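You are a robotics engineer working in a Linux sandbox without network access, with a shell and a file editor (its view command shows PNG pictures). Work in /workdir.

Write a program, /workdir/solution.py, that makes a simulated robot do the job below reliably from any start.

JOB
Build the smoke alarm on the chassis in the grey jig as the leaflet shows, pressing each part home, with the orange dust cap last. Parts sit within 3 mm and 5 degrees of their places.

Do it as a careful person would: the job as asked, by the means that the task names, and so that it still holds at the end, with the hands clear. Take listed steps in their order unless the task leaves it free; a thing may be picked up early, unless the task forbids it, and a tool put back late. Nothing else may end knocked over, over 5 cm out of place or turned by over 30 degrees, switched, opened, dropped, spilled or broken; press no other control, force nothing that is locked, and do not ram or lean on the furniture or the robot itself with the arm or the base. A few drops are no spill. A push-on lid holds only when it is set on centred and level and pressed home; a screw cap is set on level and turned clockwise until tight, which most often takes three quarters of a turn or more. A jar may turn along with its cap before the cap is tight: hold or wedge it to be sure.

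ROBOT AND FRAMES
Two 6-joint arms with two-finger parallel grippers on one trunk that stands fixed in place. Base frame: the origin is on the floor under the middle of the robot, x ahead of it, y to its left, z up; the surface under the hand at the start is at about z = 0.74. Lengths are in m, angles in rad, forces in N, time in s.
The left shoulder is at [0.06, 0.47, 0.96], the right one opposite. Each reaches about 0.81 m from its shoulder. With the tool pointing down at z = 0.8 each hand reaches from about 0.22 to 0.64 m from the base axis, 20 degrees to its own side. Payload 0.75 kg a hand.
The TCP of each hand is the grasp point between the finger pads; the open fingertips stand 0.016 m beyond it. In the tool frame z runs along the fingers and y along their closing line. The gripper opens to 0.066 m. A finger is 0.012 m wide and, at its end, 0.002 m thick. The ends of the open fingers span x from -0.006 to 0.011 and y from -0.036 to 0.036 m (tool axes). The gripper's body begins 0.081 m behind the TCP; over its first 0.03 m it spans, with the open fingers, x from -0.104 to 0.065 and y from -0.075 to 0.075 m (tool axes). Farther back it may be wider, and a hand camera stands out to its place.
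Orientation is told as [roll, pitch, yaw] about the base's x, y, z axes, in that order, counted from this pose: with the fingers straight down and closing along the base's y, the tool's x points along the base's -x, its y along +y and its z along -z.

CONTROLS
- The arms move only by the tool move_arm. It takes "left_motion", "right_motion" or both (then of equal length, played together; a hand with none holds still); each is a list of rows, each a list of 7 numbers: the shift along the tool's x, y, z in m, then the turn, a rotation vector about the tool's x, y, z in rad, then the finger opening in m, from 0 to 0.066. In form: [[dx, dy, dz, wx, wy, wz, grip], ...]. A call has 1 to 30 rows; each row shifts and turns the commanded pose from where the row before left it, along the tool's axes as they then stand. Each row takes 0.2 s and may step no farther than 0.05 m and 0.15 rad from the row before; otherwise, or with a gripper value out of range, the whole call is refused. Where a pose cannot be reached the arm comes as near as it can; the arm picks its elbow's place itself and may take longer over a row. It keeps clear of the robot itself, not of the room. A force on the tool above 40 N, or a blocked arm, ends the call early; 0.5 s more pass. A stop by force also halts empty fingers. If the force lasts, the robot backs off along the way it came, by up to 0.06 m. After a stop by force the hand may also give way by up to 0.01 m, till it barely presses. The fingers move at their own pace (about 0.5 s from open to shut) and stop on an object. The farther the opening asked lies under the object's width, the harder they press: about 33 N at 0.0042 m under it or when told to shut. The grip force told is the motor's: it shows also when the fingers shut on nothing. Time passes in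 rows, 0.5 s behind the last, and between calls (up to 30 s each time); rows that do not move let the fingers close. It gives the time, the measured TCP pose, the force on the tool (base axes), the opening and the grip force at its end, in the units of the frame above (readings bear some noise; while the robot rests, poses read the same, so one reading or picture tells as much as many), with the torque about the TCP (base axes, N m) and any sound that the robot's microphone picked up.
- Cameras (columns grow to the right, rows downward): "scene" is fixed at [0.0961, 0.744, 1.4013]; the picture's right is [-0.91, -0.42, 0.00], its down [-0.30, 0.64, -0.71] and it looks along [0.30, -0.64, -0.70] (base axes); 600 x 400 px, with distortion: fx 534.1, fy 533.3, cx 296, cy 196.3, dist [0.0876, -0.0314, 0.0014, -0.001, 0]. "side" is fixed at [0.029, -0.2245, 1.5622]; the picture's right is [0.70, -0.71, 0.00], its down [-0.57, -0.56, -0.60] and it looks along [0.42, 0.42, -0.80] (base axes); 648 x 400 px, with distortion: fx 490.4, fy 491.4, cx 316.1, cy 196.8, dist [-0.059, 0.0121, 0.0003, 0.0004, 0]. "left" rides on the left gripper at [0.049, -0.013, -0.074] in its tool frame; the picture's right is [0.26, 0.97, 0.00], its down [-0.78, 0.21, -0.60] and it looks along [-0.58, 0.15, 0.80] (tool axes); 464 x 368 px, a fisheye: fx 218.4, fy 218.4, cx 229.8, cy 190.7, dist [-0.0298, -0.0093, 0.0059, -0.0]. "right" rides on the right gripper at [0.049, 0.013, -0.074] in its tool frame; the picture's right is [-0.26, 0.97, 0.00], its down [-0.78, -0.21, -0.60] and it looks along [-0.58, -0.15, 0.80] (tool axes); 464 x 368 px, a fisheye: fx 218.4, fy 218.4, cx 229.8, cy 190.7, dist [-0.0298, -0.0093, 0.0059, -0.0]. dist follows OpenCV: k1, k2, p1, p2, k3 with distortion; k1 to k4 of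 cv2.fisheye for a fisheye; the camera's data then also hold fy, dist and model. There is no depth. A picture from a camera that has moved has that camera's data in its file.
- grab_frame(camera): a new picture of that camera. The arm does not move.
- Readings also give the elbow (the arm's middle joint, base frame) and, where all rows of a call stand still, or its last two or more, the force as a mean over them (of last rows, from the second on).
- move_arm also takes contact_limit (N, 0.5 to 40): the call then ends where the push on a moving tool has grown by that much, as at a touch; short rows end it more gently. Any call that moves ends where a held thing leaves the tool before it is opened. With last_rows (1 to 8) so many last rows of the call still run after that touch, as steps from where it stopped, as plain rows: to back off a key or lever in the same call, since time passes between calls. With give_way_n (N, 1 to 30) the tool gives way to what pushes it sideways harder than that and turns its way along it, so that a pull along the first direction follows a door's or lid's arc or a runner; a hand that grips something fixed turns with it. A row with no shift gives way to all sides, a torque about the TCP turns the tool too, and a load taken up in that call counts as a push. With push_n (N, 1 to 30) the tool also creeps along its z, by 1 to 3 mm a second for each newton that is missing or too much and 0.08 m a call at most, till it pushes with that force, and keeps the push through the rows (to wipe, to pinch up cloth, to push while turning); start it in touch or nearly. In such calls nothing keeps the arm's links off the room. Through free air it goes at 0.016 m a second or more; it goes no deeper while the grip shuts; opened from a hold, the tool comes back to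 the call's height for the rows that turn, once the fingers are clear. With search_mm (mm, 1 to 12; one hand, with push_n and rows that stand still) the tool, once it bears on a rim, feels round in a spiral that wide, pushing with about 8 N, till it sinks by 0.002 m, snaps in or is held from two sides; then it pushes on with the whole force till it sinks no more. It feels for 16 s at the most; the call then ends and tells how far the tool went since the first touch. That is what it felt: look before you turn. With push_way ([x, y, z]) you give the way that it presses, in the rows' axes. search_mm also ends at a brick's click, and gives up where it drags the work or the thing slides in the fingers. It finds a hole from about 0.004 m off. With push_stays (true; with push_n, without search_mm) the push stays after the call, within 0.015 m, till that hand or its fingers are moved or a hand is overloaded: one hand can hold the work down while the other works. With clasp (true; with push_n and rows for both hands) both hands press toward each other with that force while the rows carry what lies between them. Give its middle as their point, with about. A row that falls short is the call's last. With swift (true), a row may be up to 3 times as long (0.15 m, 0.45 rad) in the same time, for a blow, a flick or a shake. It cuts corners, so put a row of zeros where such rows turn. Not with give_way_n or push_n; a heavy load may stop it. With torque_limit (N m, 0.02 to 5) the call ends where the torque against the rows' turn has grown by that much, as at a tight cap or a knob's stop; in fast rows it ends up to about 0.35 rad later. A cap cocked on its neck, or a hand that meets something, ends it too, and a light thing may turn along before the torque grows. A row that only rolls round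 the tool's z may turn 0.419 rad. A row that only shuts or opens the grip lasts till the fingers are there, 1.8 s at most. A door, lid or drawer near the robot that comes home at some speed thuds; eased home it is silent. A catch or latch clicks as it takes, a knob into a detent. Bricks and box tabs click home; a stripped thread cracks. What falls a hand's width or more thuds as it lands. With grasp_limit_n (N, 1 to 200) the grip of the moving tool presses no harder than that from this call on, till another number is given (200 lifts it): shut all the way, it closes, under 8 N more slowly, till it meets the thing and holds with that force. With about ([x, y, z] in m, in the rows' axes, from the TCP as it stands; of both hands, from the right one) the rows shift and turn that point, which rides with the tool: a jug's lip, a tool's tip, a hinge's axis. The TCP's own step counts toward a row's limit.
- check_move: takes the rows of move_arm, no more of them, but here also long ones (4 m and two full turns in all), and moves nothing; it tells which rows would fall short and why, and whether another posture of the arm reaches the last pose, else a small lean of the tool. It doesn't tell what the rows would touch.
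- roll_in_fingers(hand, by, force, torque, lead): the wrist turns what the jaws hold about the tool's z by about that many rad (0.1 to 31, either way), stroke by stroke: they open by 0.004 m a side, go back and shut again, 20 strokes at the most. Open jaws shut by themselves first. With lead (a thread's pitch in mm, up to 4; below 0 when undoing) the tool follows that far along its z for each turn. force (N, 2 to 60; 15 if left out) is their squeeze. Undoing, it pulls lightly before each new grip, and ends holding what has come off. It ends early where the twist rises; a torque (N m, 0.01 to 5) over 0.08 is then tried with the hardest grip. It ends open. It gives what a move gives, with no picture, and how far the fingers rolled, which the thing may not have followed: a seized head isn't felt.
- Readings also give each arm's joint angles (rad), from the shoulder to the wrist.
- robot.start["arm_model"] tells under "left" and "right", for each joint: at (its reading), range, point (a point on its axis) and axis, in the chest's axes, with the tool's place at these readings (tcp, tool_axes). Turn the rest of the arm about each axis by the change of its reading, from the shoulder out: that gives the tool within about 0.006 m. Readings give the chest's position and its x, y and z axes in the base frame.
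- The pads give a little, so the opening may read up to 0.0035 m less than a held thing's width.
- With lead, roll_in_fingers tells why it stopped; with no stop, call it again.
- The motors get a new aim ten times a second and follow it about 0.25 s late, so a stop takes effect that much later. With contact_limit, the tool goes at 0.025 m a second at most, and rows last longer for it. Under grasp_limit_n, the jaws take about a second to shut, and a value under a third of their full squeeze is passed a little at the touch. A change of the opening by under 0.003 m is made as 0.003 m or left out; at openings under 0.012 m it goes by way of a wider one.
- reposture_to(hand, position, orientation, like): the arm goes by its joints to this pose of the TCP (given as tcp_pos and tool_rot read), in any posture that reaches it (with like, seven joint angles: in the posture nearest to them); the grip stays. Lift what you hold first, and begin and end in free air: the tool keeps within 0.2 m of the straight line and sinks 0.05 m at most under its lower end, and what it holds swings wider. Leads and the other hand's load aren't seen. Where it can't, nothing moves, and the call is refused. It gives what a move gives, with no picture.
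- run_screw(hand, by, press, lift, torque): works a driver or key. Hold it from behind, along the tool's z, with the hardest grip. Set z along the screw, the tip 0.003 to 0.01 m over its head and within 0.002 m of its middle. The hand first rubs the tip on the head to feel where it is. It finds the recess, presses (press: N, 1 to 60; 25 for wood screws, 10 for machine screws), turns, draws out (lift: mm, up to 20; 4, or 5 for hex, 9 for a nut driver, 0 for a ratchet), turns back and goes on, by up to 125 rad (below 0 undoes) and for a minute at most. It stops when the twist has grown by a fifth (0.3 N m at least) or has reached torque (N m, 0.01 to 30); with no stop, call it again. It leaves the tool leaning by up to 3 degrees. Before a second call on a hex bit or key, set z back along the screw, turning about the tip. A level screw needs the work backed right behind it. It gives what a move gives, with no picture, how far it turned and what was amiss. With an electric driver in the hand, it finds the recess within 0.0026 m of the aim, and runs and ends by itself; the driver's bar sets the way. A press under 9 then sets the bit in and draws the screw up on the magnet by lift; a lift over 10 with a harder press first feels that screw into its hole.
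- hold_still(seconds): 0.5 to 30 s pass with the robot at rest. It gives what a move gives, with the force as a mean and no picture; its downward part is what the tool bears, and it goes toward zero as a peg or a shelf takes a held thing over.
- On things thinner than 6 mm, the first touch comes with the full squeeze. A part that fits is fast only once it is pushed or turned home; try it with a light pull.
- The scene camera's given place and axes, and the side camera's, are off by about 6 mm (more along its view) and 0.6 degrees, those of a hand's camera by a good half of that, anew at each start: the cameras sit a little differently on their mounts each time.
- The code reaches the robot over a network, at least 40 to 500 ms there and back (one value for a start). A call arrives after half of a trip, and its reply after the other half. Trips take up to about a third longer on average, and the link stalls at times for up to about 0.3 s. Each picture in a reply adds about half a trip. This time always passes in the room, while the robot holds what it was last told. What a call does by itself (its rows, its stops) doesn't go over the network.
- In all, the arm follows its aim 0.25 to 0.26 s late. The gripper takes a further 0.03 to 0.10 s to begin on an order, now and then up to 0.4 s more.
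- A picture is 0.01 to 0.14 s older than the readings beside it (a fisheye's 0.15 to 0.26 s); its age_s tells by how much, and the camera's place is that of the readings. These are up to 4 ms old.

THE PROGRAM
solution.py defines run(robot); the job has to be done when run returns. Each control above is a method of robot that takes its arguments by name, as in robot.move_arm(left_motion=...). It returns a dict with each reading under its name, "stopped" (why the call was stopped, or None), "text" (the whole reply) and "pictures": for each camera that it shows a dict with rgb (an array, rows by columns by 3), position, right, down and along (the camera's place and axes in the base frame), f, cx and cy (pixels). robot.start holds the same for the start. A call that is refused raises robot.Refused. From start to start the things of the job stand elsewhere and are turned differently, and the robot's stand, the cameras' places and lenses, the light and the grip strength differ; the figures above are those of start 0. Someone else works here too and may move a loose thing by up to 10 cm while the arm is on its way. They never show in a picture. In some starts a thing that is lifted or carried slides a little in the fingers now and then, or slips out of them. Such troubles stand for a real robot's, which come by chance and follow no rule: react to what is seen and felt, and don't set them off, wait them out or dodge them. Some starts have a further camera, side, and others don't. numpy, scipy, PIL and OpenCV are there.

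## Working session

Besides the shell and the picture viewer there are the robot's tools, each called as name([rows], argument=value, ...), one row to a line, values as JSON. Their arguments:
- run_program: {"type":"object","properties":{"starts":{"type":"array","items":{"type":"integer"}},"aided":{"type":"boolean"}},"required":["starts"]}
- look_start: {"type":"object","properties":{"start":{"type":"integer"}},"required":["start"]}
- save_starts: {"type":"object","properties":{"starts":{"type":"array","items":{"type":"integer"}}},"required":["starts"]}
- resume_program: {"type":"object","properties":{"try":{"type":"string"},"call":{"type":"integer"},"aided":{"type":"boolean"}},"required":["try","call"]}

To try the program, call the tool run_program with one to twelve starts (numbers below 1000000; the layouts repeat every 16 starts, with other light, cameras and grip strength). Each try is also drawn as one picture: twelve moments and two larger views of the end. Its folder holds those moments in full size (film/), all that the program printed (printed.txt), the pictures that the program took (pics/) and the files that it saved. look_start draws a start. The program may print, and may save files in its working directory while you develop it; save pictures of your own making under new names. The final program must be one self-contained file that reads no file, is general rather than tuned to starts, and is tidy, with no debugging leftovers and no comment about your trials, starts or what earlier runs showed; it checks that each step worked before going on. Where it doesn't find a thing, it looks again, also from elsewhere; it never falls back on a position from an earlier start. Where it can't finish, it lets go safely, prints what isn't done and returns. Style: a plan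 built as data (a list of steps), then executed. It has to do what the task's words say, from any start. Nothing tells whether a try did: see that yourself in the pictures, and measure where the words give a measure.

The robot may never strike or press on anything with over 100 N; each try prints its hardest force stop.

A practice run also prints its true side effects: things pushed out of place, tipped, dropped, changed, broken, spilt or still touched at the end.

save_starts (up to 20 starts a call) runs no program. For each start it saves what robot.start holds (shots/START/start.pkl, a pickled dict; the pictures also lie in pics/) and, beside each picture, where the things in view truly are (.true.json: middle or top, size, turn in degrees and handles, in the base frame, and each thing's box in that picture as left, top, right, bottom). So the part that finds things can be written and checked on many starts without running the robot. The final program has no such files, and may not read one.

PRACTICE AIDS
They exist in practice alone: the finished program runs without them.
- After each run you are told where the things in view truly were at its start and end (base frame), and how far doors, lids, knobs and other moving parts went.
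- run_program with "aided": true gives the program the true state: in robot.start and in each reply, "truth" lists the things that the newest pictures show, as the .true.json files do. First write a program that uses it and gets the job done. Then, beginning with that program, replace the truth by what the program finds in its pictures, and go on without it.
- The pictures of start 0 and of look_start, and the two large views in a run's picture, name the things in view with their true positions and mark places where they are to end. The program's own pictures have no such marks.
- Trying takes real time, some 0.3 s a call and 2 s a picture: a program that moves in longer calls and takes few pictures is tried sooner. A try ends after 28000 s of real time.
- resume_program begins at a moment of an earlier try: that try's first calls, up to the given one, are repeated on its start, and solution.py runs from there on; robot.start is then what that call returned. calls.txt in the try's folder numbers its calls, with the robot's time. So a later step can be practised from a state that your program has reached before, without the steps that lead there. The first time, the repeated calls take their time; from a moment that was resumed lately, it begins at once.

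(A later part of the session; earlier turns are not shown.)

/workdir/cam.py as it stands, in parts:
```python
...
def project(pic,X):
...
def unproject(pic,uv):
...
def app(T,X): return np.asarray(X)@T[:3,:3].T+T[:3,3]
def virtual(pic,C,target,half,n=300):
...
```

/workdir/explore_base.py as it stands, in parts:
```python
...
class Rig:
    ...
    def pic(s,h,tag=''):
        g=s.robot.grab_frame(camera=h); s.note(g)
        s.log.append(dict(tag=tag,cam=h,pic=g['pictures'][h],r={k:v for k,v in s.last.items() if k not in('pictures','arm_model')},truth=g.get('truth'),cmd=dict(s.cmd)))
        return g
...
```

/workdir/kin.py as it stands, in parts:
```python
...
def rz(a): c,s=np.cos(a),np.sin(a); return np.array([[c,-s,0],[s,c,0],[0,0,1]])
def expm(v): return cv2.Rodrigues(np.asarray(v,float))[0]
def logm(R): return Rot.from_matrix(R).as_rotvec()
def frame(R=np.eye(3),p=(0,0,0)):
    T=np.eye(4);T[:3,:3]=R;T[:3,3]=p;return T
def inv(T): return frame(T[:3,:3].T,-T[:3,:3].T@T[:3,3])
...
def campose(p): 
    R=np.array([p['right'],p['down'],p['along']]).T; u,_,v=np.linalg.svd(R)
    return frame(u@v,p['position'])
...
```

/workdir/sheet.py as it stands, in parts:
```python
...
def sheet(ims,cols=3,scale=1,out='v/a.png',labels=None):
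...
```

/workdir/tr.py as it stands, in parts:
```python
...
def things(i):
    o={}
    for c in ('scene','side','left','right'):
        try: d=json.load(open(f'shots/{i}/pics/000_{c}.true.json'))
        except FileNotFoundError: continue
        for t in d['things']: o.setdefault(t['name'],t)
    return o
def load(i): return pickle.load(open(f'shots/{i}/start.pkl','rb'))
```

View /workdir/v/a.png

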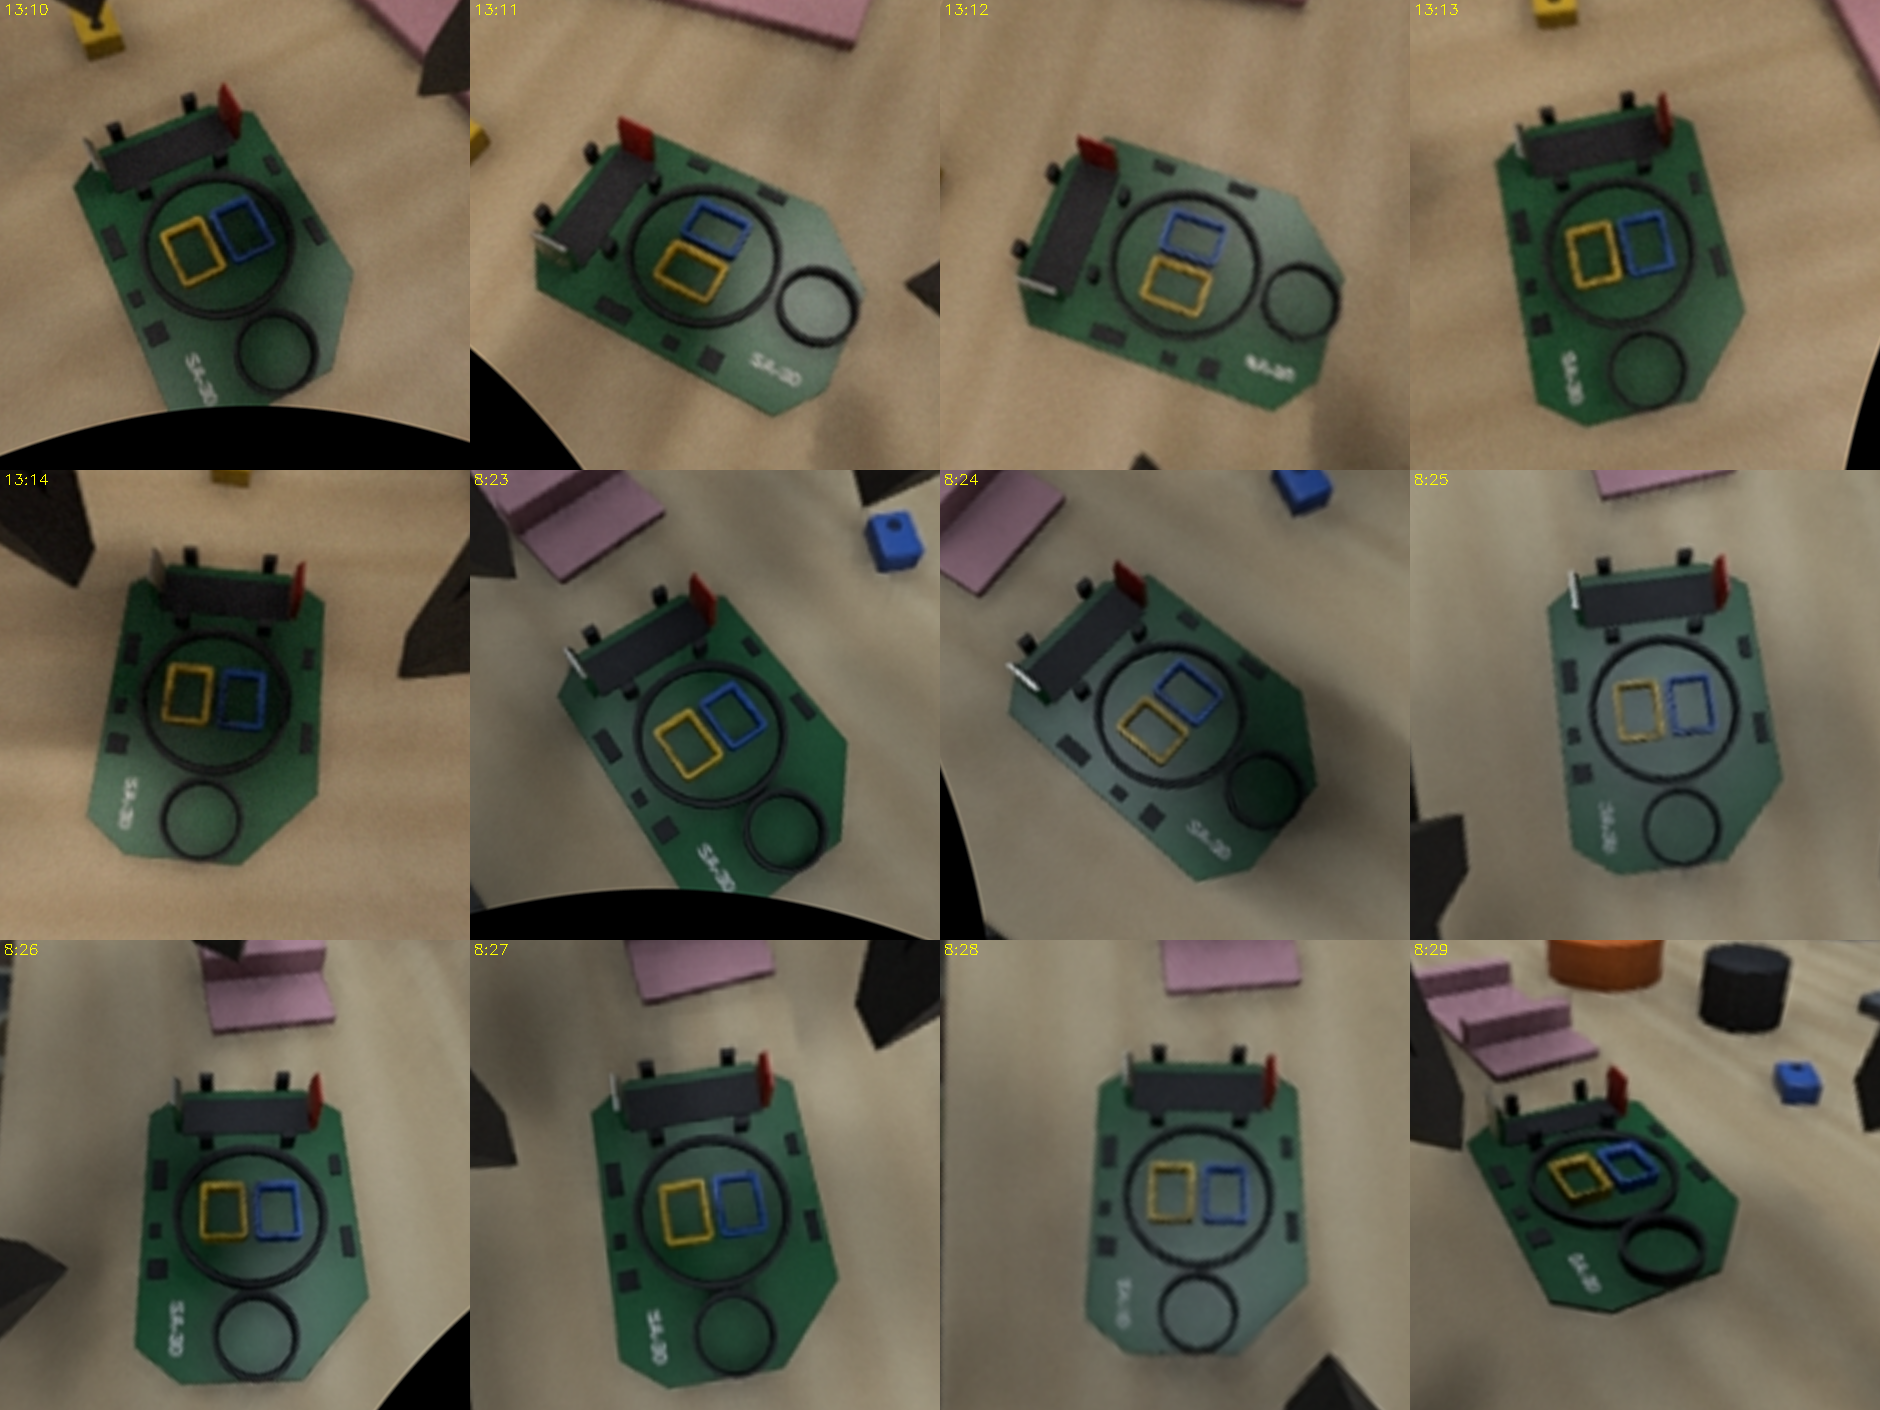

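```bash
cd /workdir; cat > show.py <<'E'
import pickle,sys
from cam import *; from sheet import *; from tr import *
def views(tags,half,n,sts=(13,8,11)):
    ims=[];lab=[]
    for tag in tags:
      for st in sts:
        L=pickle.load(open(f'runs/006_start{st}/log.pkl','rb')); T=things(st)
        for i,l in enumerate(L):
            if l['tag']==tag:
                ims.append(virtual(l['pic'],campose(l['pic']),T[l['tag']]['centre'],half,n)); lab.append(f'{st}:{i}')
    return ims,lab
E
python3 - <<'E'
from show import *
a,l=views(['alarm chassis'],0.075,480,(13,8)); b,m=views(['alarm cover'],0.07,480,(13,8))
print(len(a),len(b))
sheet(a[:7]+a[-1:]+b[:3]+b[-1:],4,labels=l[:7]+l[-1:]+m[:3]+m[-1:])
a,l=views(['blue light emitter','yellow light sensor','test plunger','lithium cell','brass horn','smoke chamber','insect screen','red light pipe','orange dust cap'],0.034,200,(13,8))
sheet(a,9,labels=l,out='v/b.png')
E
```

```text
14 14
```

View /workdir/v/a.png

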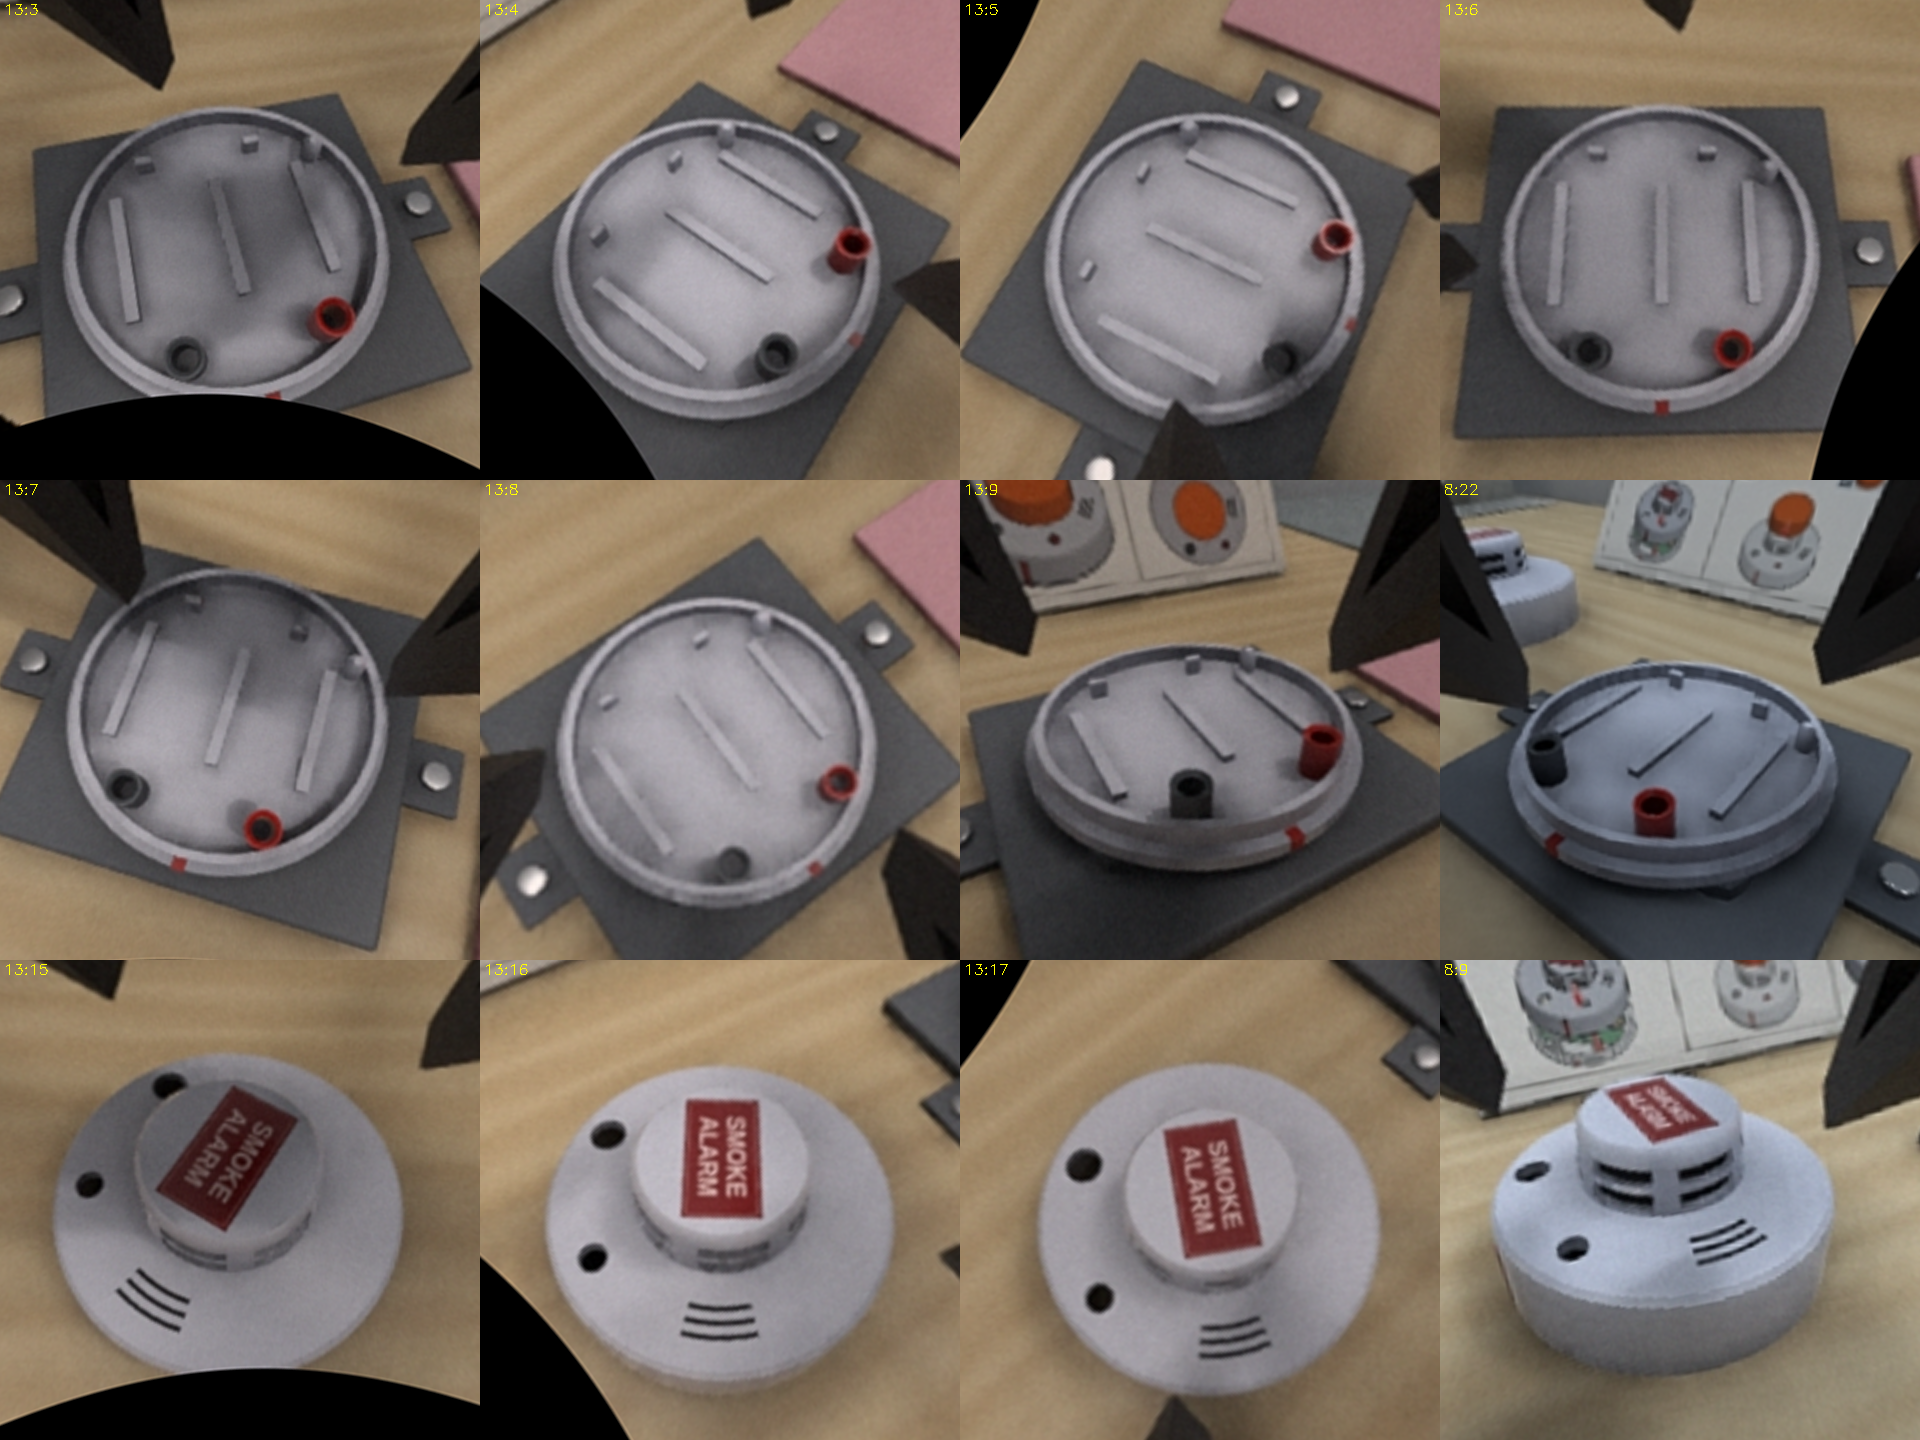

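View /workdir/v/b.png

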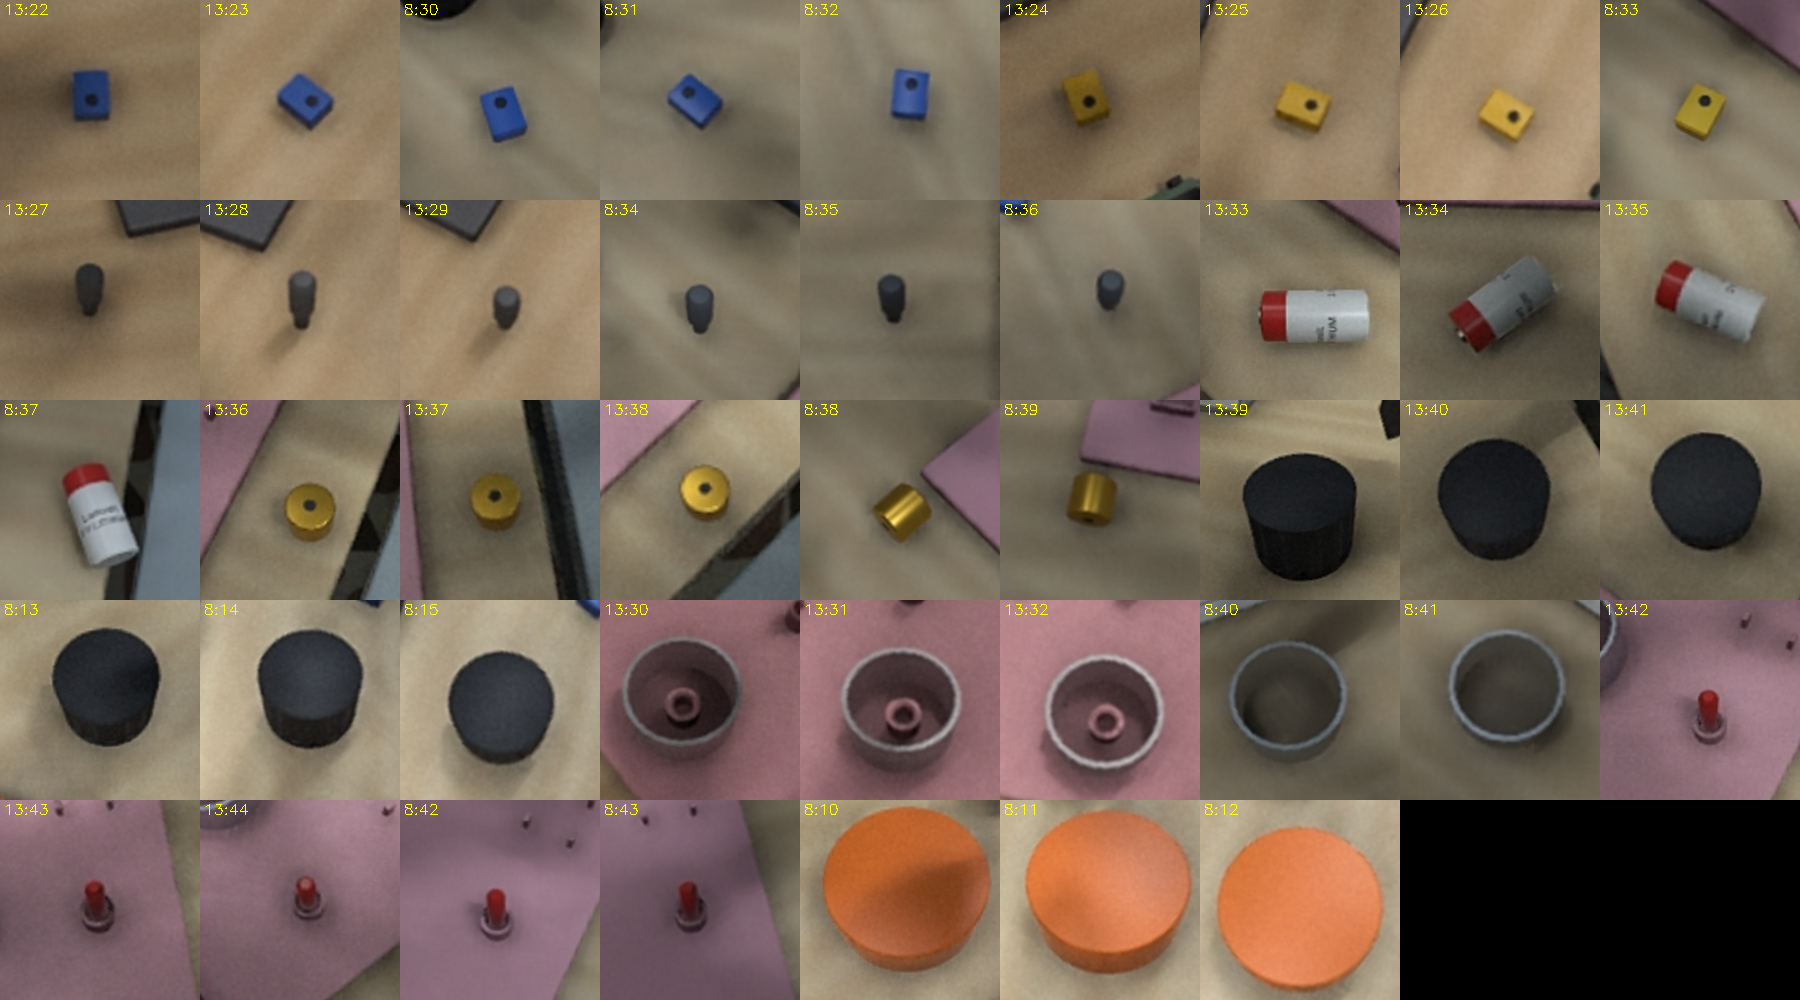

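```bash
cd /workdir; cat >> show.py <<'E'
def ortho(pic,C,O,z,half,n,grid=0.01):
    u=np.linspace(-half,half,n); U,V=np.meshgrid(u,-u)
    P=app(O,np.stack([U,V,np.full_like(U,z)],-1))
    uv=project(pic,app(inv(C),P)).astype(np.float32)
    im=cv2.remap(pic['rgb'],uv[...,0],uv[...,1],cv2.INTER_CUBIC)[:,:,::-1].copy()
    im=np.clip(im*1.4,0,255).astype(np.uint8)
    if grid:
      for g in np.arange(-int(half/grid),int(half/grid)+1):
        k=int(round((g*grid+half)/(2*half)*(n-1)))
        for j in np.arange(-int(half/grid),int(half/grid)+1):
            m=int(round((j*grid+half)/(2*half)*(n-1)))
            cv2.drawMarker(im,(k,m),(255,255,0) if g*j else (0,0,255),0,5,1)
        cv2.putText(im,str(int(round(g*grid*1000))),(k-8,n-3),0,0.35,(255,255,255)); cv2.putText(im,str(int(round(-g*grid*1000))),(0,k+4),0,0.35,(255,255,255))
    return im
def opose(t): return frame(rz(np.radians(t['yaw'])),[t['centre'][0],t['centre'][1],0.74])
E
python3 - <<'E'
from show import *
L=pickle.load(open(f'runs/006_start13/log.pkl','rb')); T=things(13)
L8=pickle.load(open(f'runs/006_start8/log.pkl','rb')); T8=things(8)
a=[ortho(L[8]['pic'],campose(L[8]['pic']),opose(T['alarm chassis']),0.018,0.08,800),
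ortho(L8[27]['pic'],campose(L8[27]['pic']),opose(T8['small circuit board']),0.002,0.05,800)]
sheet(a,2)
E
```

```text
(no output)
```

View /workdir/v/a.png

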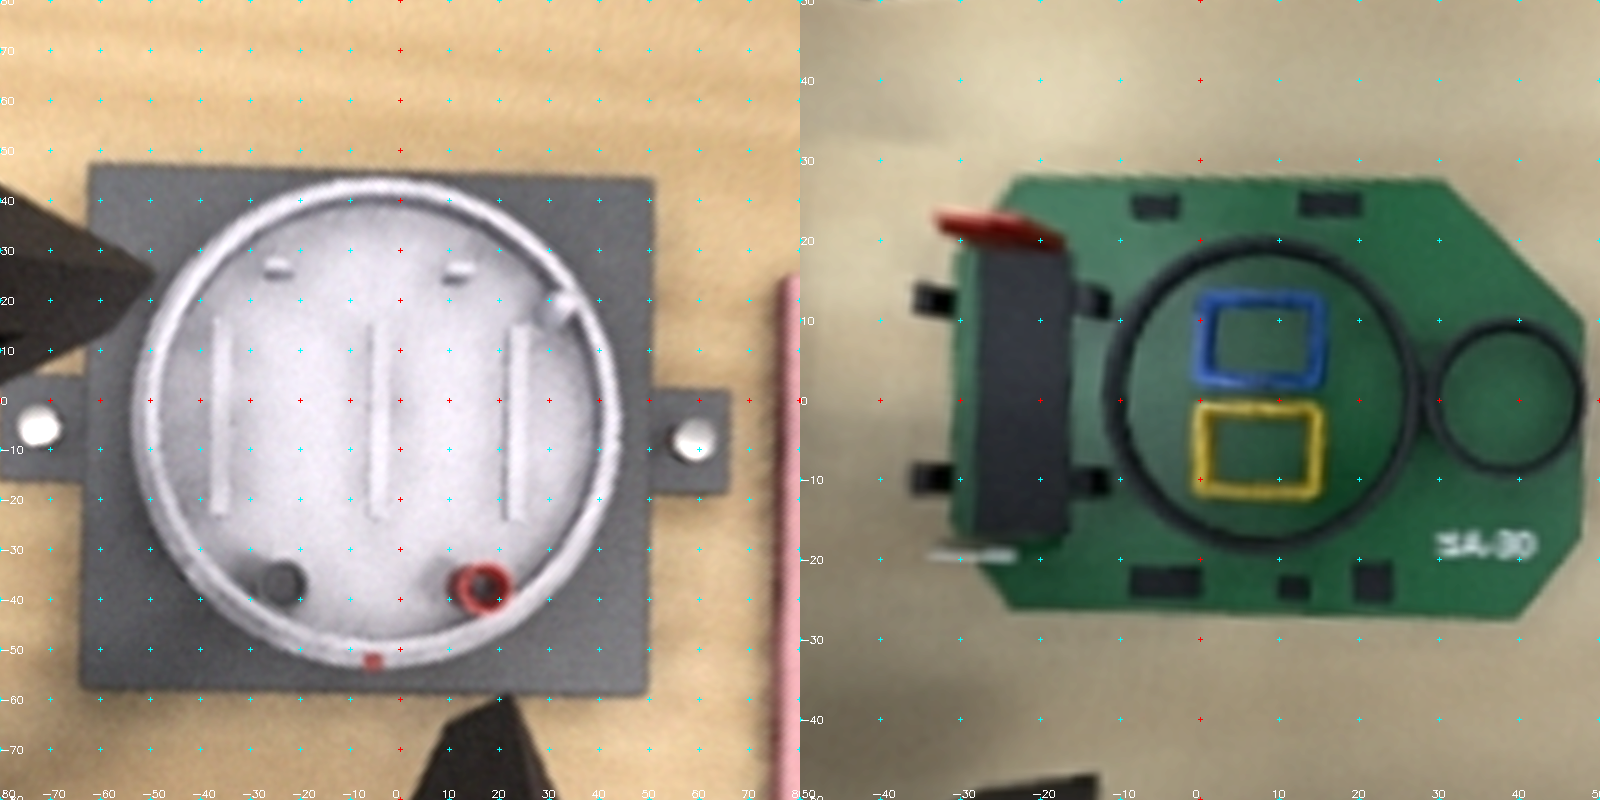

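```bash
cd /workdir; cat > ren.py <<'E'
from cam import *
MM=1e-3
class Convex:
    "convex solid from its corners (mm)"
    def __init__(s,pts,col):
        from scipy.spatial import ConvexHull
        s.pts=np.array(pts,float)*MM; eq=ConvexHull(s.pts).equations
        eq=eq[np.unique(eq.round(4)+0.0,axis=0,return_index=True)[1]]
        s.n=eq[:,:3]; s.d=-eq[:,3]; s.cols=[col]*len(eq)
        s.hull=np.vstack([s.pts,((s.pts[:,None]+s.pts[None])/2).reshape(-1,3)]) if np.ptp(s.pts,axis=0).max()>0.02 else s.pts
    def hit(s,o,D):
        gap=(s.d-s.n@o).astype(np.float32)
        den=s.n.astype(np.float32)@D
        front=np.flatnonzero(gap<0)
        if not len(front): return
        with np.errstate(divide='ignore',invalid='ignore'):
            inv_t=den/gap[:,None]
        k=inv_t[front].argmin(0); near=inv_t[front].min(0)
        ok=np.flatnonzero(near>np.maximum(inv_t[gap>=0].max(0),0))
        k=front[k[ok]]
        yield ok,1/near[ok],k,s.n[k].T
class Lathe:
    "profile (r,z) in mm turned about z, solid on its left; one colour per segment"
    def __init__(s,prof,cols,at=(0,0,0),R=np.eye(3),cuts=(),arc=None):
        s.prof=np.array(prof,float)*MM; s.cols=cols if isinstance(cols,list) else [cols]*(len(prof)-1)
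        s.at=np.array(at,float)*MM; s.R=R; s.cuts=np.array(cuts,float).reshape(-1,3)*MM; s.arc=arc
        a=np.arange(16)*np.pi/8 if arc is None else np.radians(arc[0]+np.linspace(-1,1,5)*arc[1]); r=s.prof[:,0]
        s.pts=np.array([[q*np.cos(t),q*np.sin(t),z] for t in a for q,z in s.prof])@R.T+s.at
        s.hull=s.pts
    def hit(s,o,D):
        o=(s.R.T@(o-s.at)).astype(np.float32); dx,dy,dz=s.R.T.astype(np.float32)@D
        aa=dx*dx+dy*dy; bb=o[0]*dx+o[1]*dy; cc=o[0]**2+o[1]**2
        for k,((r0,z0),(r1,z1)) in enumerate(zip(s.prof[:-1].astype(np.float32),s.prof[1:].astype(np.float32))):
            with np.errstate(divide='ignore',invalid='ignore'):
                if abs(z1-z0)<1e-6:
                    if (o[2]-z0)*(r0-r1)<=0: continue
                    t=(z0-o[2])/dz; r2=cc+t*(2*bb+t*aa)
                    ok=(t>0)&(r2>=min(r0,r1)**2)&(r2<=max(r0,r1)**2)
                else:
                    b=(r1-r0)/(z1-z0); e=r0+b*(o[2]-z0)
                    A=aa-b*b*dz*dz; B=bb-b*e*dz
                    t=(-B-np.sign(z1-z0)*np.sqrt(B*B-A*(cc-e*e)))/A; z=o[2]+t*dz
                    ok=(t>0)&(z>=min(z0,z1))&(z<=max(z0,z1))
            ok=np.flatnonzero(ok); t=t[ok]; x,y=o[0]+t*dx[ok],o[1]+t*dy[ok]
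            if len(s.cuts) or s.arc:
                keep=np.ones(len(ok),bool)
                for cx,cy,cr in s.cuts: keep&=(x-cx)**2+(y-cy)**2>cr*cr
                if s.arc: keep&=np.cos(np.arctan2(y,x)-np.radians(s.arc[0]))>np.cos(np.radians(s.arc[1]))
                ok,t,x,y=ok[keep],t[keep],x[keep],y[keep]
            L=np.hypot(r1-r0,z1-z0); q=(z1-z0)/L/(np.hypot(x,y)+1e-9)
            yield ok,t,np.full(len(ok),k),s.R@np.stack([x*q,y*q,np.full(len(ok),(r0-r1)/L)])
def box(x0,x1,y0,y1,z0,z1,col): return Convex([(x,y,z) for x in(x0,x1) for y in(y0,y1) for z in(z0,z1)],col)
def block(x,y,w,d,z0,z1,col): return box(x-w/2,x+w/2,y-d/2,y+d/2,z0,z1,col)
def prism(poly,z0,z1,col): return Convex([(x,y,z) for x,y in poly for z in(z0,z1)],col)
def rod(x,y,r,z0,z1,col,**k): return Lathe([(0,z0),(r,z0),(r,z1),(0,z1)],col,(x,y,0),**k)
def tube(x,y,ri,ro,z0,z1,col,**k): return Lathe([(ri,z0),(ro,z0),(ro,z1),(ri,z1),(ri,z0)],col,(x,y,0),**k)
_rays={}
def rays(pic,ss):
    key=(pic['f'],pic['cx'],pic['cy'],ss)
    if key not in _rays:
        h,w=pic['rgb'].shape[:2]
        u,v=np.meshgrid((np.arange(w*ss)+.5)/ss-.5,(np.arange(h*ss)+.5)/ss-.5)
        _rays[key]=np.ascontiguousarray(unproject(pic,np.stack([u,v],-1)).transpose(2,0,1),dtype=np.float32)
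    return _rays[key]
def bounds(pic,X,margin,roi=None):
    h,w=pic['rgb'].shape[:2]; x0,y0,x1,y1=roi or (0,0,w,h)
    uv=project(pic,X); lo=np.floor(uv.min(0)-margin).astype(int); hi=np.ceil(uv.max(0)+margin+1).astype(int)
    b=(max(lo[0],x0),max(lo[1],y0),min(hi[0],x1),min(hi[1],y1))
    return b if b[2]>b[0] and b[3]>b[1] else None
def render(pic,bodies,roi,ss,up):
    "bodies: (solids, camera-from-body). Gives depth, face index, shade and the table of faces"
    x0,y0,x1,y1=roi; W=(x1-x0)*ss; H=(y1-y0)*ss
    depth=np.full(H*W,9,np.float32); face=np.zeros(H*W,np.int32); shade=np.ones(H*W,np.float32)
    cols=[(0,0,0)]; owner=[-1]; RAY=rays(pic,ss); index=np.arange(H*W).reshape(H,W)
    for b,(solids,T) in enumerate(bodies):
        R=T[:3,:3]; o=-R.T@T[:3,3]; u=R.T@up
        for s in solids:
            base=len(cols); cols+=s.cols; owner+=[b]*len(s.cols)
            bb=bounds(pic,app(T,s.hull),2,roi)
            if bb is None: continue
            D=R.T.astype(np.float32)@RAY[:,bb[1]*ss:bb[3]*ss,bb[0]*ss:bb[2]*ss].reshape(3,-1)
            idx=index[(bb[1]-y0)*ss:(bb[3]-y0)*ss,(bb[0]-x0)*ss:(bb[2]-x0)*ss].ravel()
            for ok,t,k,n in s.hit(o,D):
                i=idx[ok]; m=t<depth[i]; i=i[m]
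                depth[i]=t[m]; face[i]=base+k[m]; shade[i]=np.maximum(0.62+0.38*(u@n[:,m]),0.4)
    return depth.reshape(H,W),face.reshape(H,W),shade.reshape(H,W),np.array(cols,np.float32),np.array(owner)
def blur(a,s): return cv2.GaussianBlur(a,(0,0),s) if s>0 else a
def shrink(a,ss): return a if ss==1 else cv2.resize(a,None,fx=1/ss,fy=1/ss,interpolation=cv2.INTER_AREA)
def lens_mask(pic):
    "pixels inside the picture circle"
    return (rays(pic,1)[2]>np.cos(1.07)) if pic['model']=='fisheye' else np.ones(pic['rgb'].shape[:2],bool)
def paint(I,valid,face,shade,cols,ss,psf,reach,free,colors=None):
    "picture that the rendered faces should give, with colours adapted to the real one"
    cover=shrink((face>0).astype(np.float32),ss)
    k=2*reach+1
    out=(cv2.dilate(cover,cv2.getStructuringElement(cv2.MORPH_ELLIPSE,(k,k)))<0.01)&valid
    w=out.astype(np.float32); Iw=I*w[...,None]
    mean=Iw.sum((0,1))/w.sum() if w.any() else I.mean((0,1))
    bg=(blur(Iw,1+reach*0.6)+1e-4*mean)/(blur(w,1+reach*0.6)+1e-4)[...,None]
    bg=np.where(out[...,None],I,bg)*(1-blur(cover,psf))[...,None]
    def image(c): return blur(shrink(c[face]*shade[...,None],ss),psf)
    if colors is not None: return bg+image(colors),colors
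    v=valid.astype(np.float32)[...,None]
    F=image(cols); gain=((I-bg)*F*v).sum((0,1))/((F*F*v).sum((0,1))+1e-3)
    gain=np.clip(gain,0.85*gain.mean(),1.15*gain.mean()); gain=np.clip(gain,0.5,1.7)
    prior=cols*gain; c=prior.copy(); F=F*gain
    if free>0:
        f=face[ss//2::ss,ss//2::ss].ravel(); sh=(shade[ss//2::ss,ss//2::ss]*valid).ravel()
        area=np.bincount(f,sh*sh,len(c))[:,None]; hold=1/free
        for _ in range(3):
            r=blur((I-bg-F)*v,psf).reshape(-1,3)
            g=np.stack([np.bincount(f,r[:,j]*sh,len(c)) for j in range(3)],1)
            c=np.clip(c+(g+hold*(prior-c))/(area+hold),0,400).astype(np.float32); c[0]=0
            F=image(c)
    return bg+F,c
def band(a,s):
    return blur(a,s)-blur(a,2.5*s+2.5)
def flow(pic,X,c):
    "pixel motion of camera points X per shift and turn about c (camera axes): n x 2 x 6"
    u=project(pic,X); e=1e-5
    J=np.stack([(project(pic,X+e*a)-u)/e for a in np.eye(3)],-1)
    return np.concatenate([J,np.cross((X-c)[:,None,:],J)],-1)
def moved(T,d,c):
    R=expm(d[3:]); return frame(R,c+d[:3]-R@c)@T
def diff(T,T0,c):
    D=T@inv(T0); return np.r_[app(D,c)-c,logm(D[:3,:3])]
def points(solids): return np.vstack([s.pts for s in solids])
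LEVELS=((2.5,1,5,0.002),(1.2,1,3,0.02),(0.5,2,2,0.2))
def align(pic,bodies,priors,up,levels=LEVELS,psf=0.9,show=None):
    "priors: {body index: 6x6 information about its given pose}. Gives poses, information, score"
    T=[t for _,t in bodies]; T0=list(T); info={}; score={}
    cen={b:app(T[b],(points(bodies[b][0]).min(0)+points(bodies[b][0]).max(0))/2) for b in priors}
    for sig,ss,reach,free in levels:
        roi=bounds(pic,np.vstack([app(T[b],points(bodies[b][0])) for b in priors]),10+3*sig)
        if roi is None: return T,{},{}
        x0,y0,x1,y1=roi
        I=pic['rgb'][y0:y1,x0:x1].astype(np.float32); valid=lens_mask(pic)[y0:y1,x0:x1]
        depth,face,shade,cols,owner=render(pic,[(s,t) for (s,_),t in zip(bodies,T)],roi,ss,up)
        P,colors=paint(I,valid,face,shade,cols,ss,psf,reach,free)
        P=np.where(valid[...,None],P,I)
        Pb,Ib=band(P,sig),band(I,sig)
        gx,gy=cv2.Scharr(Pb,-1,1,0,scale=1/32),cv2.Scharr(Pb,-1,0,1,scale=1/32)
        k=2*int(2+sig*1.3)*ss+1
        code=np.floor(depth*2e4)*32+owner[face]+1
        code=cv2.erode(code.astype(np.float32),cv2.getStructuringElement(cv2.MORPH_ELLIPSE,(k,k)))[ss//2::ss,ss//2::ss]
        own=(code%32).astype(int)-1; dep=(code//32)/2e4
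        near=depth[ss//2::ss,ss//2::ss]; dep=np.where(near<dep+0.004,near,dep)
        strength=(gx*gx+gy*gy).sum(-1); inside=cv2.erode(valid.astype(np.uint8),np.ones((7,7)),borderValue=0)>0
        for b in priors:
            sel=(own==b)&inside&(strength>(1.0/(1+sig))**2)
            v,u=np.nonzero(sel); step=max(1,len(u)//4000); v,u=v[::step],u[::step]
            if len(u)<12: info[b]=np.zeros((6,6)); score[b]=(0,0); continue
            X=(rays(pic,1)[:,v+y0,u+x0]*dep[v,u]).T.astype(float); F=flow(pic,X,cen[b])
            J=gx[v,u][:,:,None]*F[:,None,0]+gy[v,u][:,:,None]*F[:,None,1]; Tr=T[b]; p=Pb[v,u]
            for it in range(6):
                uv=(project(pic,app(T[b]@inv(Tr),X))-(x0,y0)).astype(np.float32)
                i=cv2.remap(Ib,uv[:,:1],uv[:,1:],cv2.INTER_LINEAR,borderMode=cv2.BORDER_REPLICATE)[:,0]
                r=i-p; e2=(r*r).sum(1); s2=np.median(e2)+1.0
                w=1/(1+e2/(4*s2+0.5*strength[v,u]))*step/(s2/3*40*(1+sig)**2)
                Jw=(J*w[:,None,None]).reshape(-1,6); H=Jw.T@J.reshape(-1,6)
                d=np.linalg.solve(H+priors[b],-Jw.T@r.ravel()-priors[b]@diff(T[b],T0[b],cen[b]))
                T[b]=moved(T[b],d,cen[b])
                if np.abs(F[::10]@d).max()<0.03: break
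            info[b]=H; score[b]=(float((i*p).sum()/np.sqrt((i*i).sum()*(p*p).sum()+1e-6)),len(u)*step)
        if show is not None: show.append(dict(roi=roi,I=I,P=P,colors=colors))
    return T,info,score
def slide(pic,bodies,b,up,reach,sig=1.0):
    "shift body b across the picture to where it matches best"
    solids,T=bodies[b]; X=app(T,points(solids)); roi=bounds(pic,X,6); wide=bounds(pic,X,6+reach)
    if roi is None: return T,0
    x0,y0,x1,y1=roi
    depth,face,shade,cols,owner=render(pic,bodies,roi,1,up)
    big=pic['rgb'][wide[1]:wide[3],wide[0]:wide[2]].astype(np.float32); ok=lens_mask(pic)[wide[1]:wide[3],wide[0]:wide[2]]
    bg=np.median(big[ok],0) if ok.any() else np.zeros(3,np.float32)
    P=np.where(face[...,None]>0,cols[face]*shade[...,None],bg).astype(np.float32)
    mine=(owner[face]==b)&lens_mask(pic)[y0:y1,x0:x1]
    if mine.sum()<10: return T,0
    m=cv2.dilate(mine.astype(np.uint8),np.ones((7,7))).astype(np.float32)[...,None]
    t=band(blur(P,0.9),sig)*m; B=band(big,sig)*ok[...,None]
    pad=(reach-(y0-wide[1]),reach-(wide[3]-y1),reach-(x0-wide[0]),reach-(wide[2]-x1))
    B=cv2.copyMakeBorder(B,*[max(int(p),0) for p in pad],cv2.BORDER_CONSTANT)
    e=(t*t).sum()
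    c=cv2.matchTemplate(B,t,cv2.TM_CCORR)/np.sqrt(e*(np.maximum(cv2.matchTemplate((B*B).sum(-1),m[...,0],cv2.TM_CCORR),0)+0.1*e))
    v,u=np.unravel_index(c.argmax(),c.shape)
    vv,uu=np.nonzero(mine); uv=np.array([uu.mean()+x0,vv.mean()+y0]); dist=np.median(depth[mine])
    T=T.copy(); T[:3,3]+=(unproject(pic,uv+(u-reach,v-reach))-unproject(pic,uv))*dist
    return T,float(c.max())
def weak(p,a): return np.diag([1/p**2]*3+[1/np.radians(a)**2]*3)
E
cat > models0.py <<'E'
from ren import *
WHITE=(175,172,182); JIG=(68,70,74); RED=(140,28,28); DARK=(48,50,54); BLACK=(30,31,35); GREEN=(32,82,52); YELLOW=(175,140,30); BLUE=(35,70,155); STEEL=(170,170,170)
PAR={
'chassis':dict(jw=62.,jd=57.,jh=6.,tx=80.,tw=11.,th=4.,sx=71.,sr=4.5,sh=6.,R=50.5,b0=11.,b1=15.,wo=47.5,wi=45.,wh=21.,f=15.,
  r1=-33.,r2=0.,r3=28.,rl=20.,rw=3.,rh=17.,p1=-20.,p2=17.,py=30.,pw=5.,pd=2.5,ph=21.,kx=35.5,ky=22.,kr=2.5,kh=24.,
  bx=-21.,by=-33.,bi=3.4,bo=5.,bh=29.,ex=21.,ey=-33.,ei=3.4,eo=5.,eh=29.,mw=4.),
'board':dict(t=1.6,xl=-39.,xr=40.,y=27.3,a1=-31.,a2=17.,b1=22.5,b2=10.,c1=31.5,c2=-17.5,d1=-31.5,d2=-17.,ri=17.5,ro=19.2,rh=5.,hx=29.5,hi=8.4,ho=9.8,hh=6.,
  sy=6.5,sw=6.4,sd=4.4,st=1.3,sh=6.,cx=-29.5,cw=12.,cl=35.,ch=2.6,ey=18.,ew=10.,et=1.,eh=15.,qx=9.5,qy=11.,qw=2.,qd=3.5,qh=10.,
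  m1x=-13.5,m1y=23.5,m1w=6.,m1d=3.,m2x=8.,m2y=24.,m2w=8.,m2d=3.,m3x=-12.,m3y=-23.5,m3w=9.,m3d=4.,m4x=4.,m4y=-23.5,m4w=4.,m4d=3.,m5x=14.,m5y=-23.,m5w=5.,m5d=5.,mh=2.6),
'cover':dict(R=50.5,h1=26.,R2=49.,h2=29.,h3=29.5,rt=24.,h4=47.,rt2=22.5,h5=49.,bx=-21.,by=-33.,br=5.,ex=21.,ey=-33.,er=4.,hd=3.,lw=34.,ld=20.,g1=31.,g2=35.,g3=39.,gw=1.2,ga=15.,g0=0.,mw=3.,m0=2.,m1=24.,v1=34.,v2=40.,vh=2.5,va=22.,v0=0.),
}
def chassis(p):
    g=type('P',(),p)
    return [box(-g.jw,g.jw,-g.jd,g.jd,0,g.jh,JIG),box(-g.tx,g.tx,-g.tw,g.tw,0,g.th,JIG),
      rod(-g.sx,0,g.sr,g.th,g.sh,STEEL),rod(g.sx,0,g.sr,g.th,g.sh,STEEL),
      Lathe([(g.R,g.b0),(g.R,g.b1),(g.wo,g.b1),(g.wo,g.wh),(g.wi,g.wh),(g.wi,g.f),(0,g.f)],WHITE),
      *[block(x,0,g.rw,2*g.rl,g.f-1,g.rh,WHITE) for x in(g.r1,g.r2,g.r3)],
      *[block(x,g.py,g.pw,g.pd,g.f-1,g.ph,WHITE) for x in(g.p1,g.p2)],rod(g.kx,g.ky,g.kr,g.f-1,g.kh,WHITE),
      tube(g.bx,g.by,g.bi,g.bo,g.f-1,g.bh,DARK),tube(g.ex,g.ey,g.ei,g.eo,g.f-1,g.eh,RED),
      rod(g.bx,g.by,g.bi,g.f,g.f+.5,BLACK),rod(g.ex,g.ey,g.ei,g.f,g.f+.5,BLACK),
      box(-g.mw/2,g.mw/2,-g.R-.2,-g.wo,g.b0,g.b1+.2,RED)]
def board(p):
    g=type('P',(),p)
    S=[prism([(g.xl,g.d2),(g.xl,g.a2),(g.a1,g.y),(g.b1,g.y),(g.xr,g.b2),(g.xr,g.c2),(g.c1,-g.y),(g.d1,-g.y)],0,g.t,GREEN),
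      tube(0,0,g.ri,g.ro,1,g.rh,BLACK),tube(g.hx,0,g.hi,g.ho,1,g.hh,BLACK),block(g.cx,0,g.cw,g.cl,1,g.ch,DARK),
      block(g.cx,g.ey,g.ew,g.et,1,g.eh,RED),block(g.cx,-g.ey,g.ew,g.et,1,g.eh,STEEL)]
    S+=[block(g.cx+a*g.qx,b*g.qy,g.qw,g.qd,1,g.qh,BLACK) for a in(-1,1) for b in(-1,1)]
    for y,c in((-g.sy,YELLOW),(g.sy,BLUE)):
        for a in(-1,1): S+=[block(a*(g.sw+g.st/2),y,g.st,2*(g.sd+g.st),1,g.sh,c),block(0,y+a*(g.sd+g.st/2),2*g.sw,g.st,1,g.sh,c)]
    S+=[block(p[f'm{i}x'],p[f'm{i}y'],p[f'm{i}w'],p[f'm{i}d'],1,g.mh,DARK) for i in range(1,6)]
    return S
def cover(p):
    g=type('P',(),p)
    S=[Lathe([(g.R,0),(g.R,g.h1),(g.R2,g.h2),(g.rt,g.h3),(g.rt,g.h4),(g.rt2,g.h5),(0,g.h5)],WHITE,cuts=[(g.bx,g.by,g.br),(g.ex,g.ey,g.er)]),
      block(0,0,g.lw,g.ld,g.h5-1,g.h5+.1,(130,45,48)),box(-g.mw/2,g.mw/2,-g.R-.2,-g.R+1,g.m0,g.m1,RED)]
    for x,y,r in((g.bx,g.by,g.br),(g.ex,g.ey,g.er)):
        S+=[Lathe([(r,g.h2+.3),(r,g.h2-g.hd),(r,g.h2-12),(0,g.h2-12)],[WHITE,BLACK,BLACK],(x,y,0))]
    S+=[Lathe([(r+g.gw/2,g.h3+.1),(r-g.gw/2,g.h3+.1)],BLACK,arc=(g.g0,g.ga)) for r in(g.g1,g.g2,g.g3)]
    return S
BUILD={'chassis':chassis,'board':board,'cover':cover}
NAME={'chassis':'alarm chassis','board':'small circuit board','cover':'alarm cover'}
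E
cat > t1.py <<'E'
import time
from show import *; from models0 import *
ims=[];lab=[]
for st in (13,):
  L=pickle.load(open(f'runs/006_start{st}/log.pkl','rb')); TT=things(st)
  for m in BUILD:
    S=BUILD[m](PAR[m])
    for i,l in enumerate(L):
        if l['tag']!=NAME[m]: continue
        pic=l['pic']; C=campose(pic); T0=inv(C)@opose(TT[NAME[m]]); up=C[2,:3]
        t=time.time(); T,sc=slide(pic,[(S,T0)],0,up,30); t1=time.time()-t; sh=[]
        T,H,s=align(pic,[(S,T)],{0:weak(.01,5)},up,LEVELS[:1]+LEVELS,show=sh)
        Ct=opose(TT[NAME[m]])@inv(T[0])
        print(m,i,round(sc,2),s,((Ct-C)[:3,3]*1000).round(1),np.degrees(logm(Ct[:3,:3]@C[:3,:3].T)).round(1),round(t1,2),round(time.time()-t,2))
        if len(ims)<6*(1+list(BUILD).index(m)): ims+=[np.clip(sh[-1][k][:,:,::-1]*1.3,0,255).astype(np.uint8) for k in 'IP']
sheet(ims,6,1.1)
E
python3 t1.py
```

```text
chassis 3 0.58 {0: (0.797532320022583, 22840)} [-3.7 -0.4 -2.4] [-1.7 -0.3  0.6] 0.1 0.71
chassis 4 0.64 {0: (0.7885223031044006, 18580)} [ 1.2  2.4 -2.1] [-1.9  0.6  0.4] 0.04 0.35
chassis 5 0.65 {0: (0.7615267634391785, 19372)} [ 4.2  1.9 -0.5] [-2.1  0.5  0.8] 0.04 0.37
chassis 6 0.58 {0: (0.7977781295776367, 19904)} [-0.1 -4.8  0.8] [-0.8  0.   1.1] 0.05 0.41
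chassis 7 0.61 {0: (0.7437024116516113, 23340)} [-5.4 -2.  -1.9] [-1.4 -0.8  0.3] 0.05 0.43
chassis 8 0.68 {0: (0.8159741759300232, 15528)} [3.8 0.8 0.9] [-1.7  0.   0.8] 0.05 0.38
chassis 9 0.56 {0: (0.6714565753936768, 18700)} [ 1.   0.4 -1.9] [-1.6  0.3  0.1] 0.05 0.42
board 10 0.63 {0: (0.8410226106643677, 12015)} [ 1.1 -2.8 -0.6] [-1.1  1.6  1. ] 0.03 0.25
board 11 0.64 {0: (0.7612579464912415, 10428)} [ 3.8 -0.4 -2.1] [-1.5  1.5  0.3] 0.03 0.22
board 12 0.7 {0: (0.846063494682312, 8408)} [ 6.2 -2.1 -0.1] [-1.3  1.2  0.7] 0.02 0.18
board 13 0.74 {0: (0.8899760842323303, 7946)} [ 4.2 -6.1  2. ] [-0.6  1.6  1.3] 0.02 0.2
board 14 0.64 {0: (0.7651932835578918, 10858)} [ 0.8 -2.9  0.4] [-1.5  1.7  1.3] 0.03 0.23
cover 15 0.52 {0: (0.6224946975708008, 14292)} [-6.3 -0.4 -3.9] [-2.2 -2.9  1.2] 0.04 0.32
cover 16 0.61 {0: (0.644869327545166, 13053)} [-4.5  5.3 -2.9] [-3.1 -1.8  1.3] 0.03 0.28
cover 17 0.67 {0: (0.666699230670929, 11840)} [-0.5  5.7  1.5] [-2.7 -1.7  1. ] 0.03 0.25
cover 18 0.66 {0: (0.6556251049041748, 12102)} [-2.9 -3.9  1.3] [-0.6 -1.9  1.1] 0.03 0.27
cover 19 0.6 {0: (0.661722719669342, 12390)} [-5.1 -1.6  0.4] [-1.4 -1.3 -0.2] 0.03 0.26
cover 20 0.67 {0: (0.7185015082359314, 10848)} [-0.9  2.5  4. ] [-1.6 -1.7  1.7] 0.02 0.23
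cover 21 0.53 {0: (0.5874894261360168, 11806)} [-3.7 -1.3 -3.4] [-1.1 -1.5  1.6] 0.03 0.23
```

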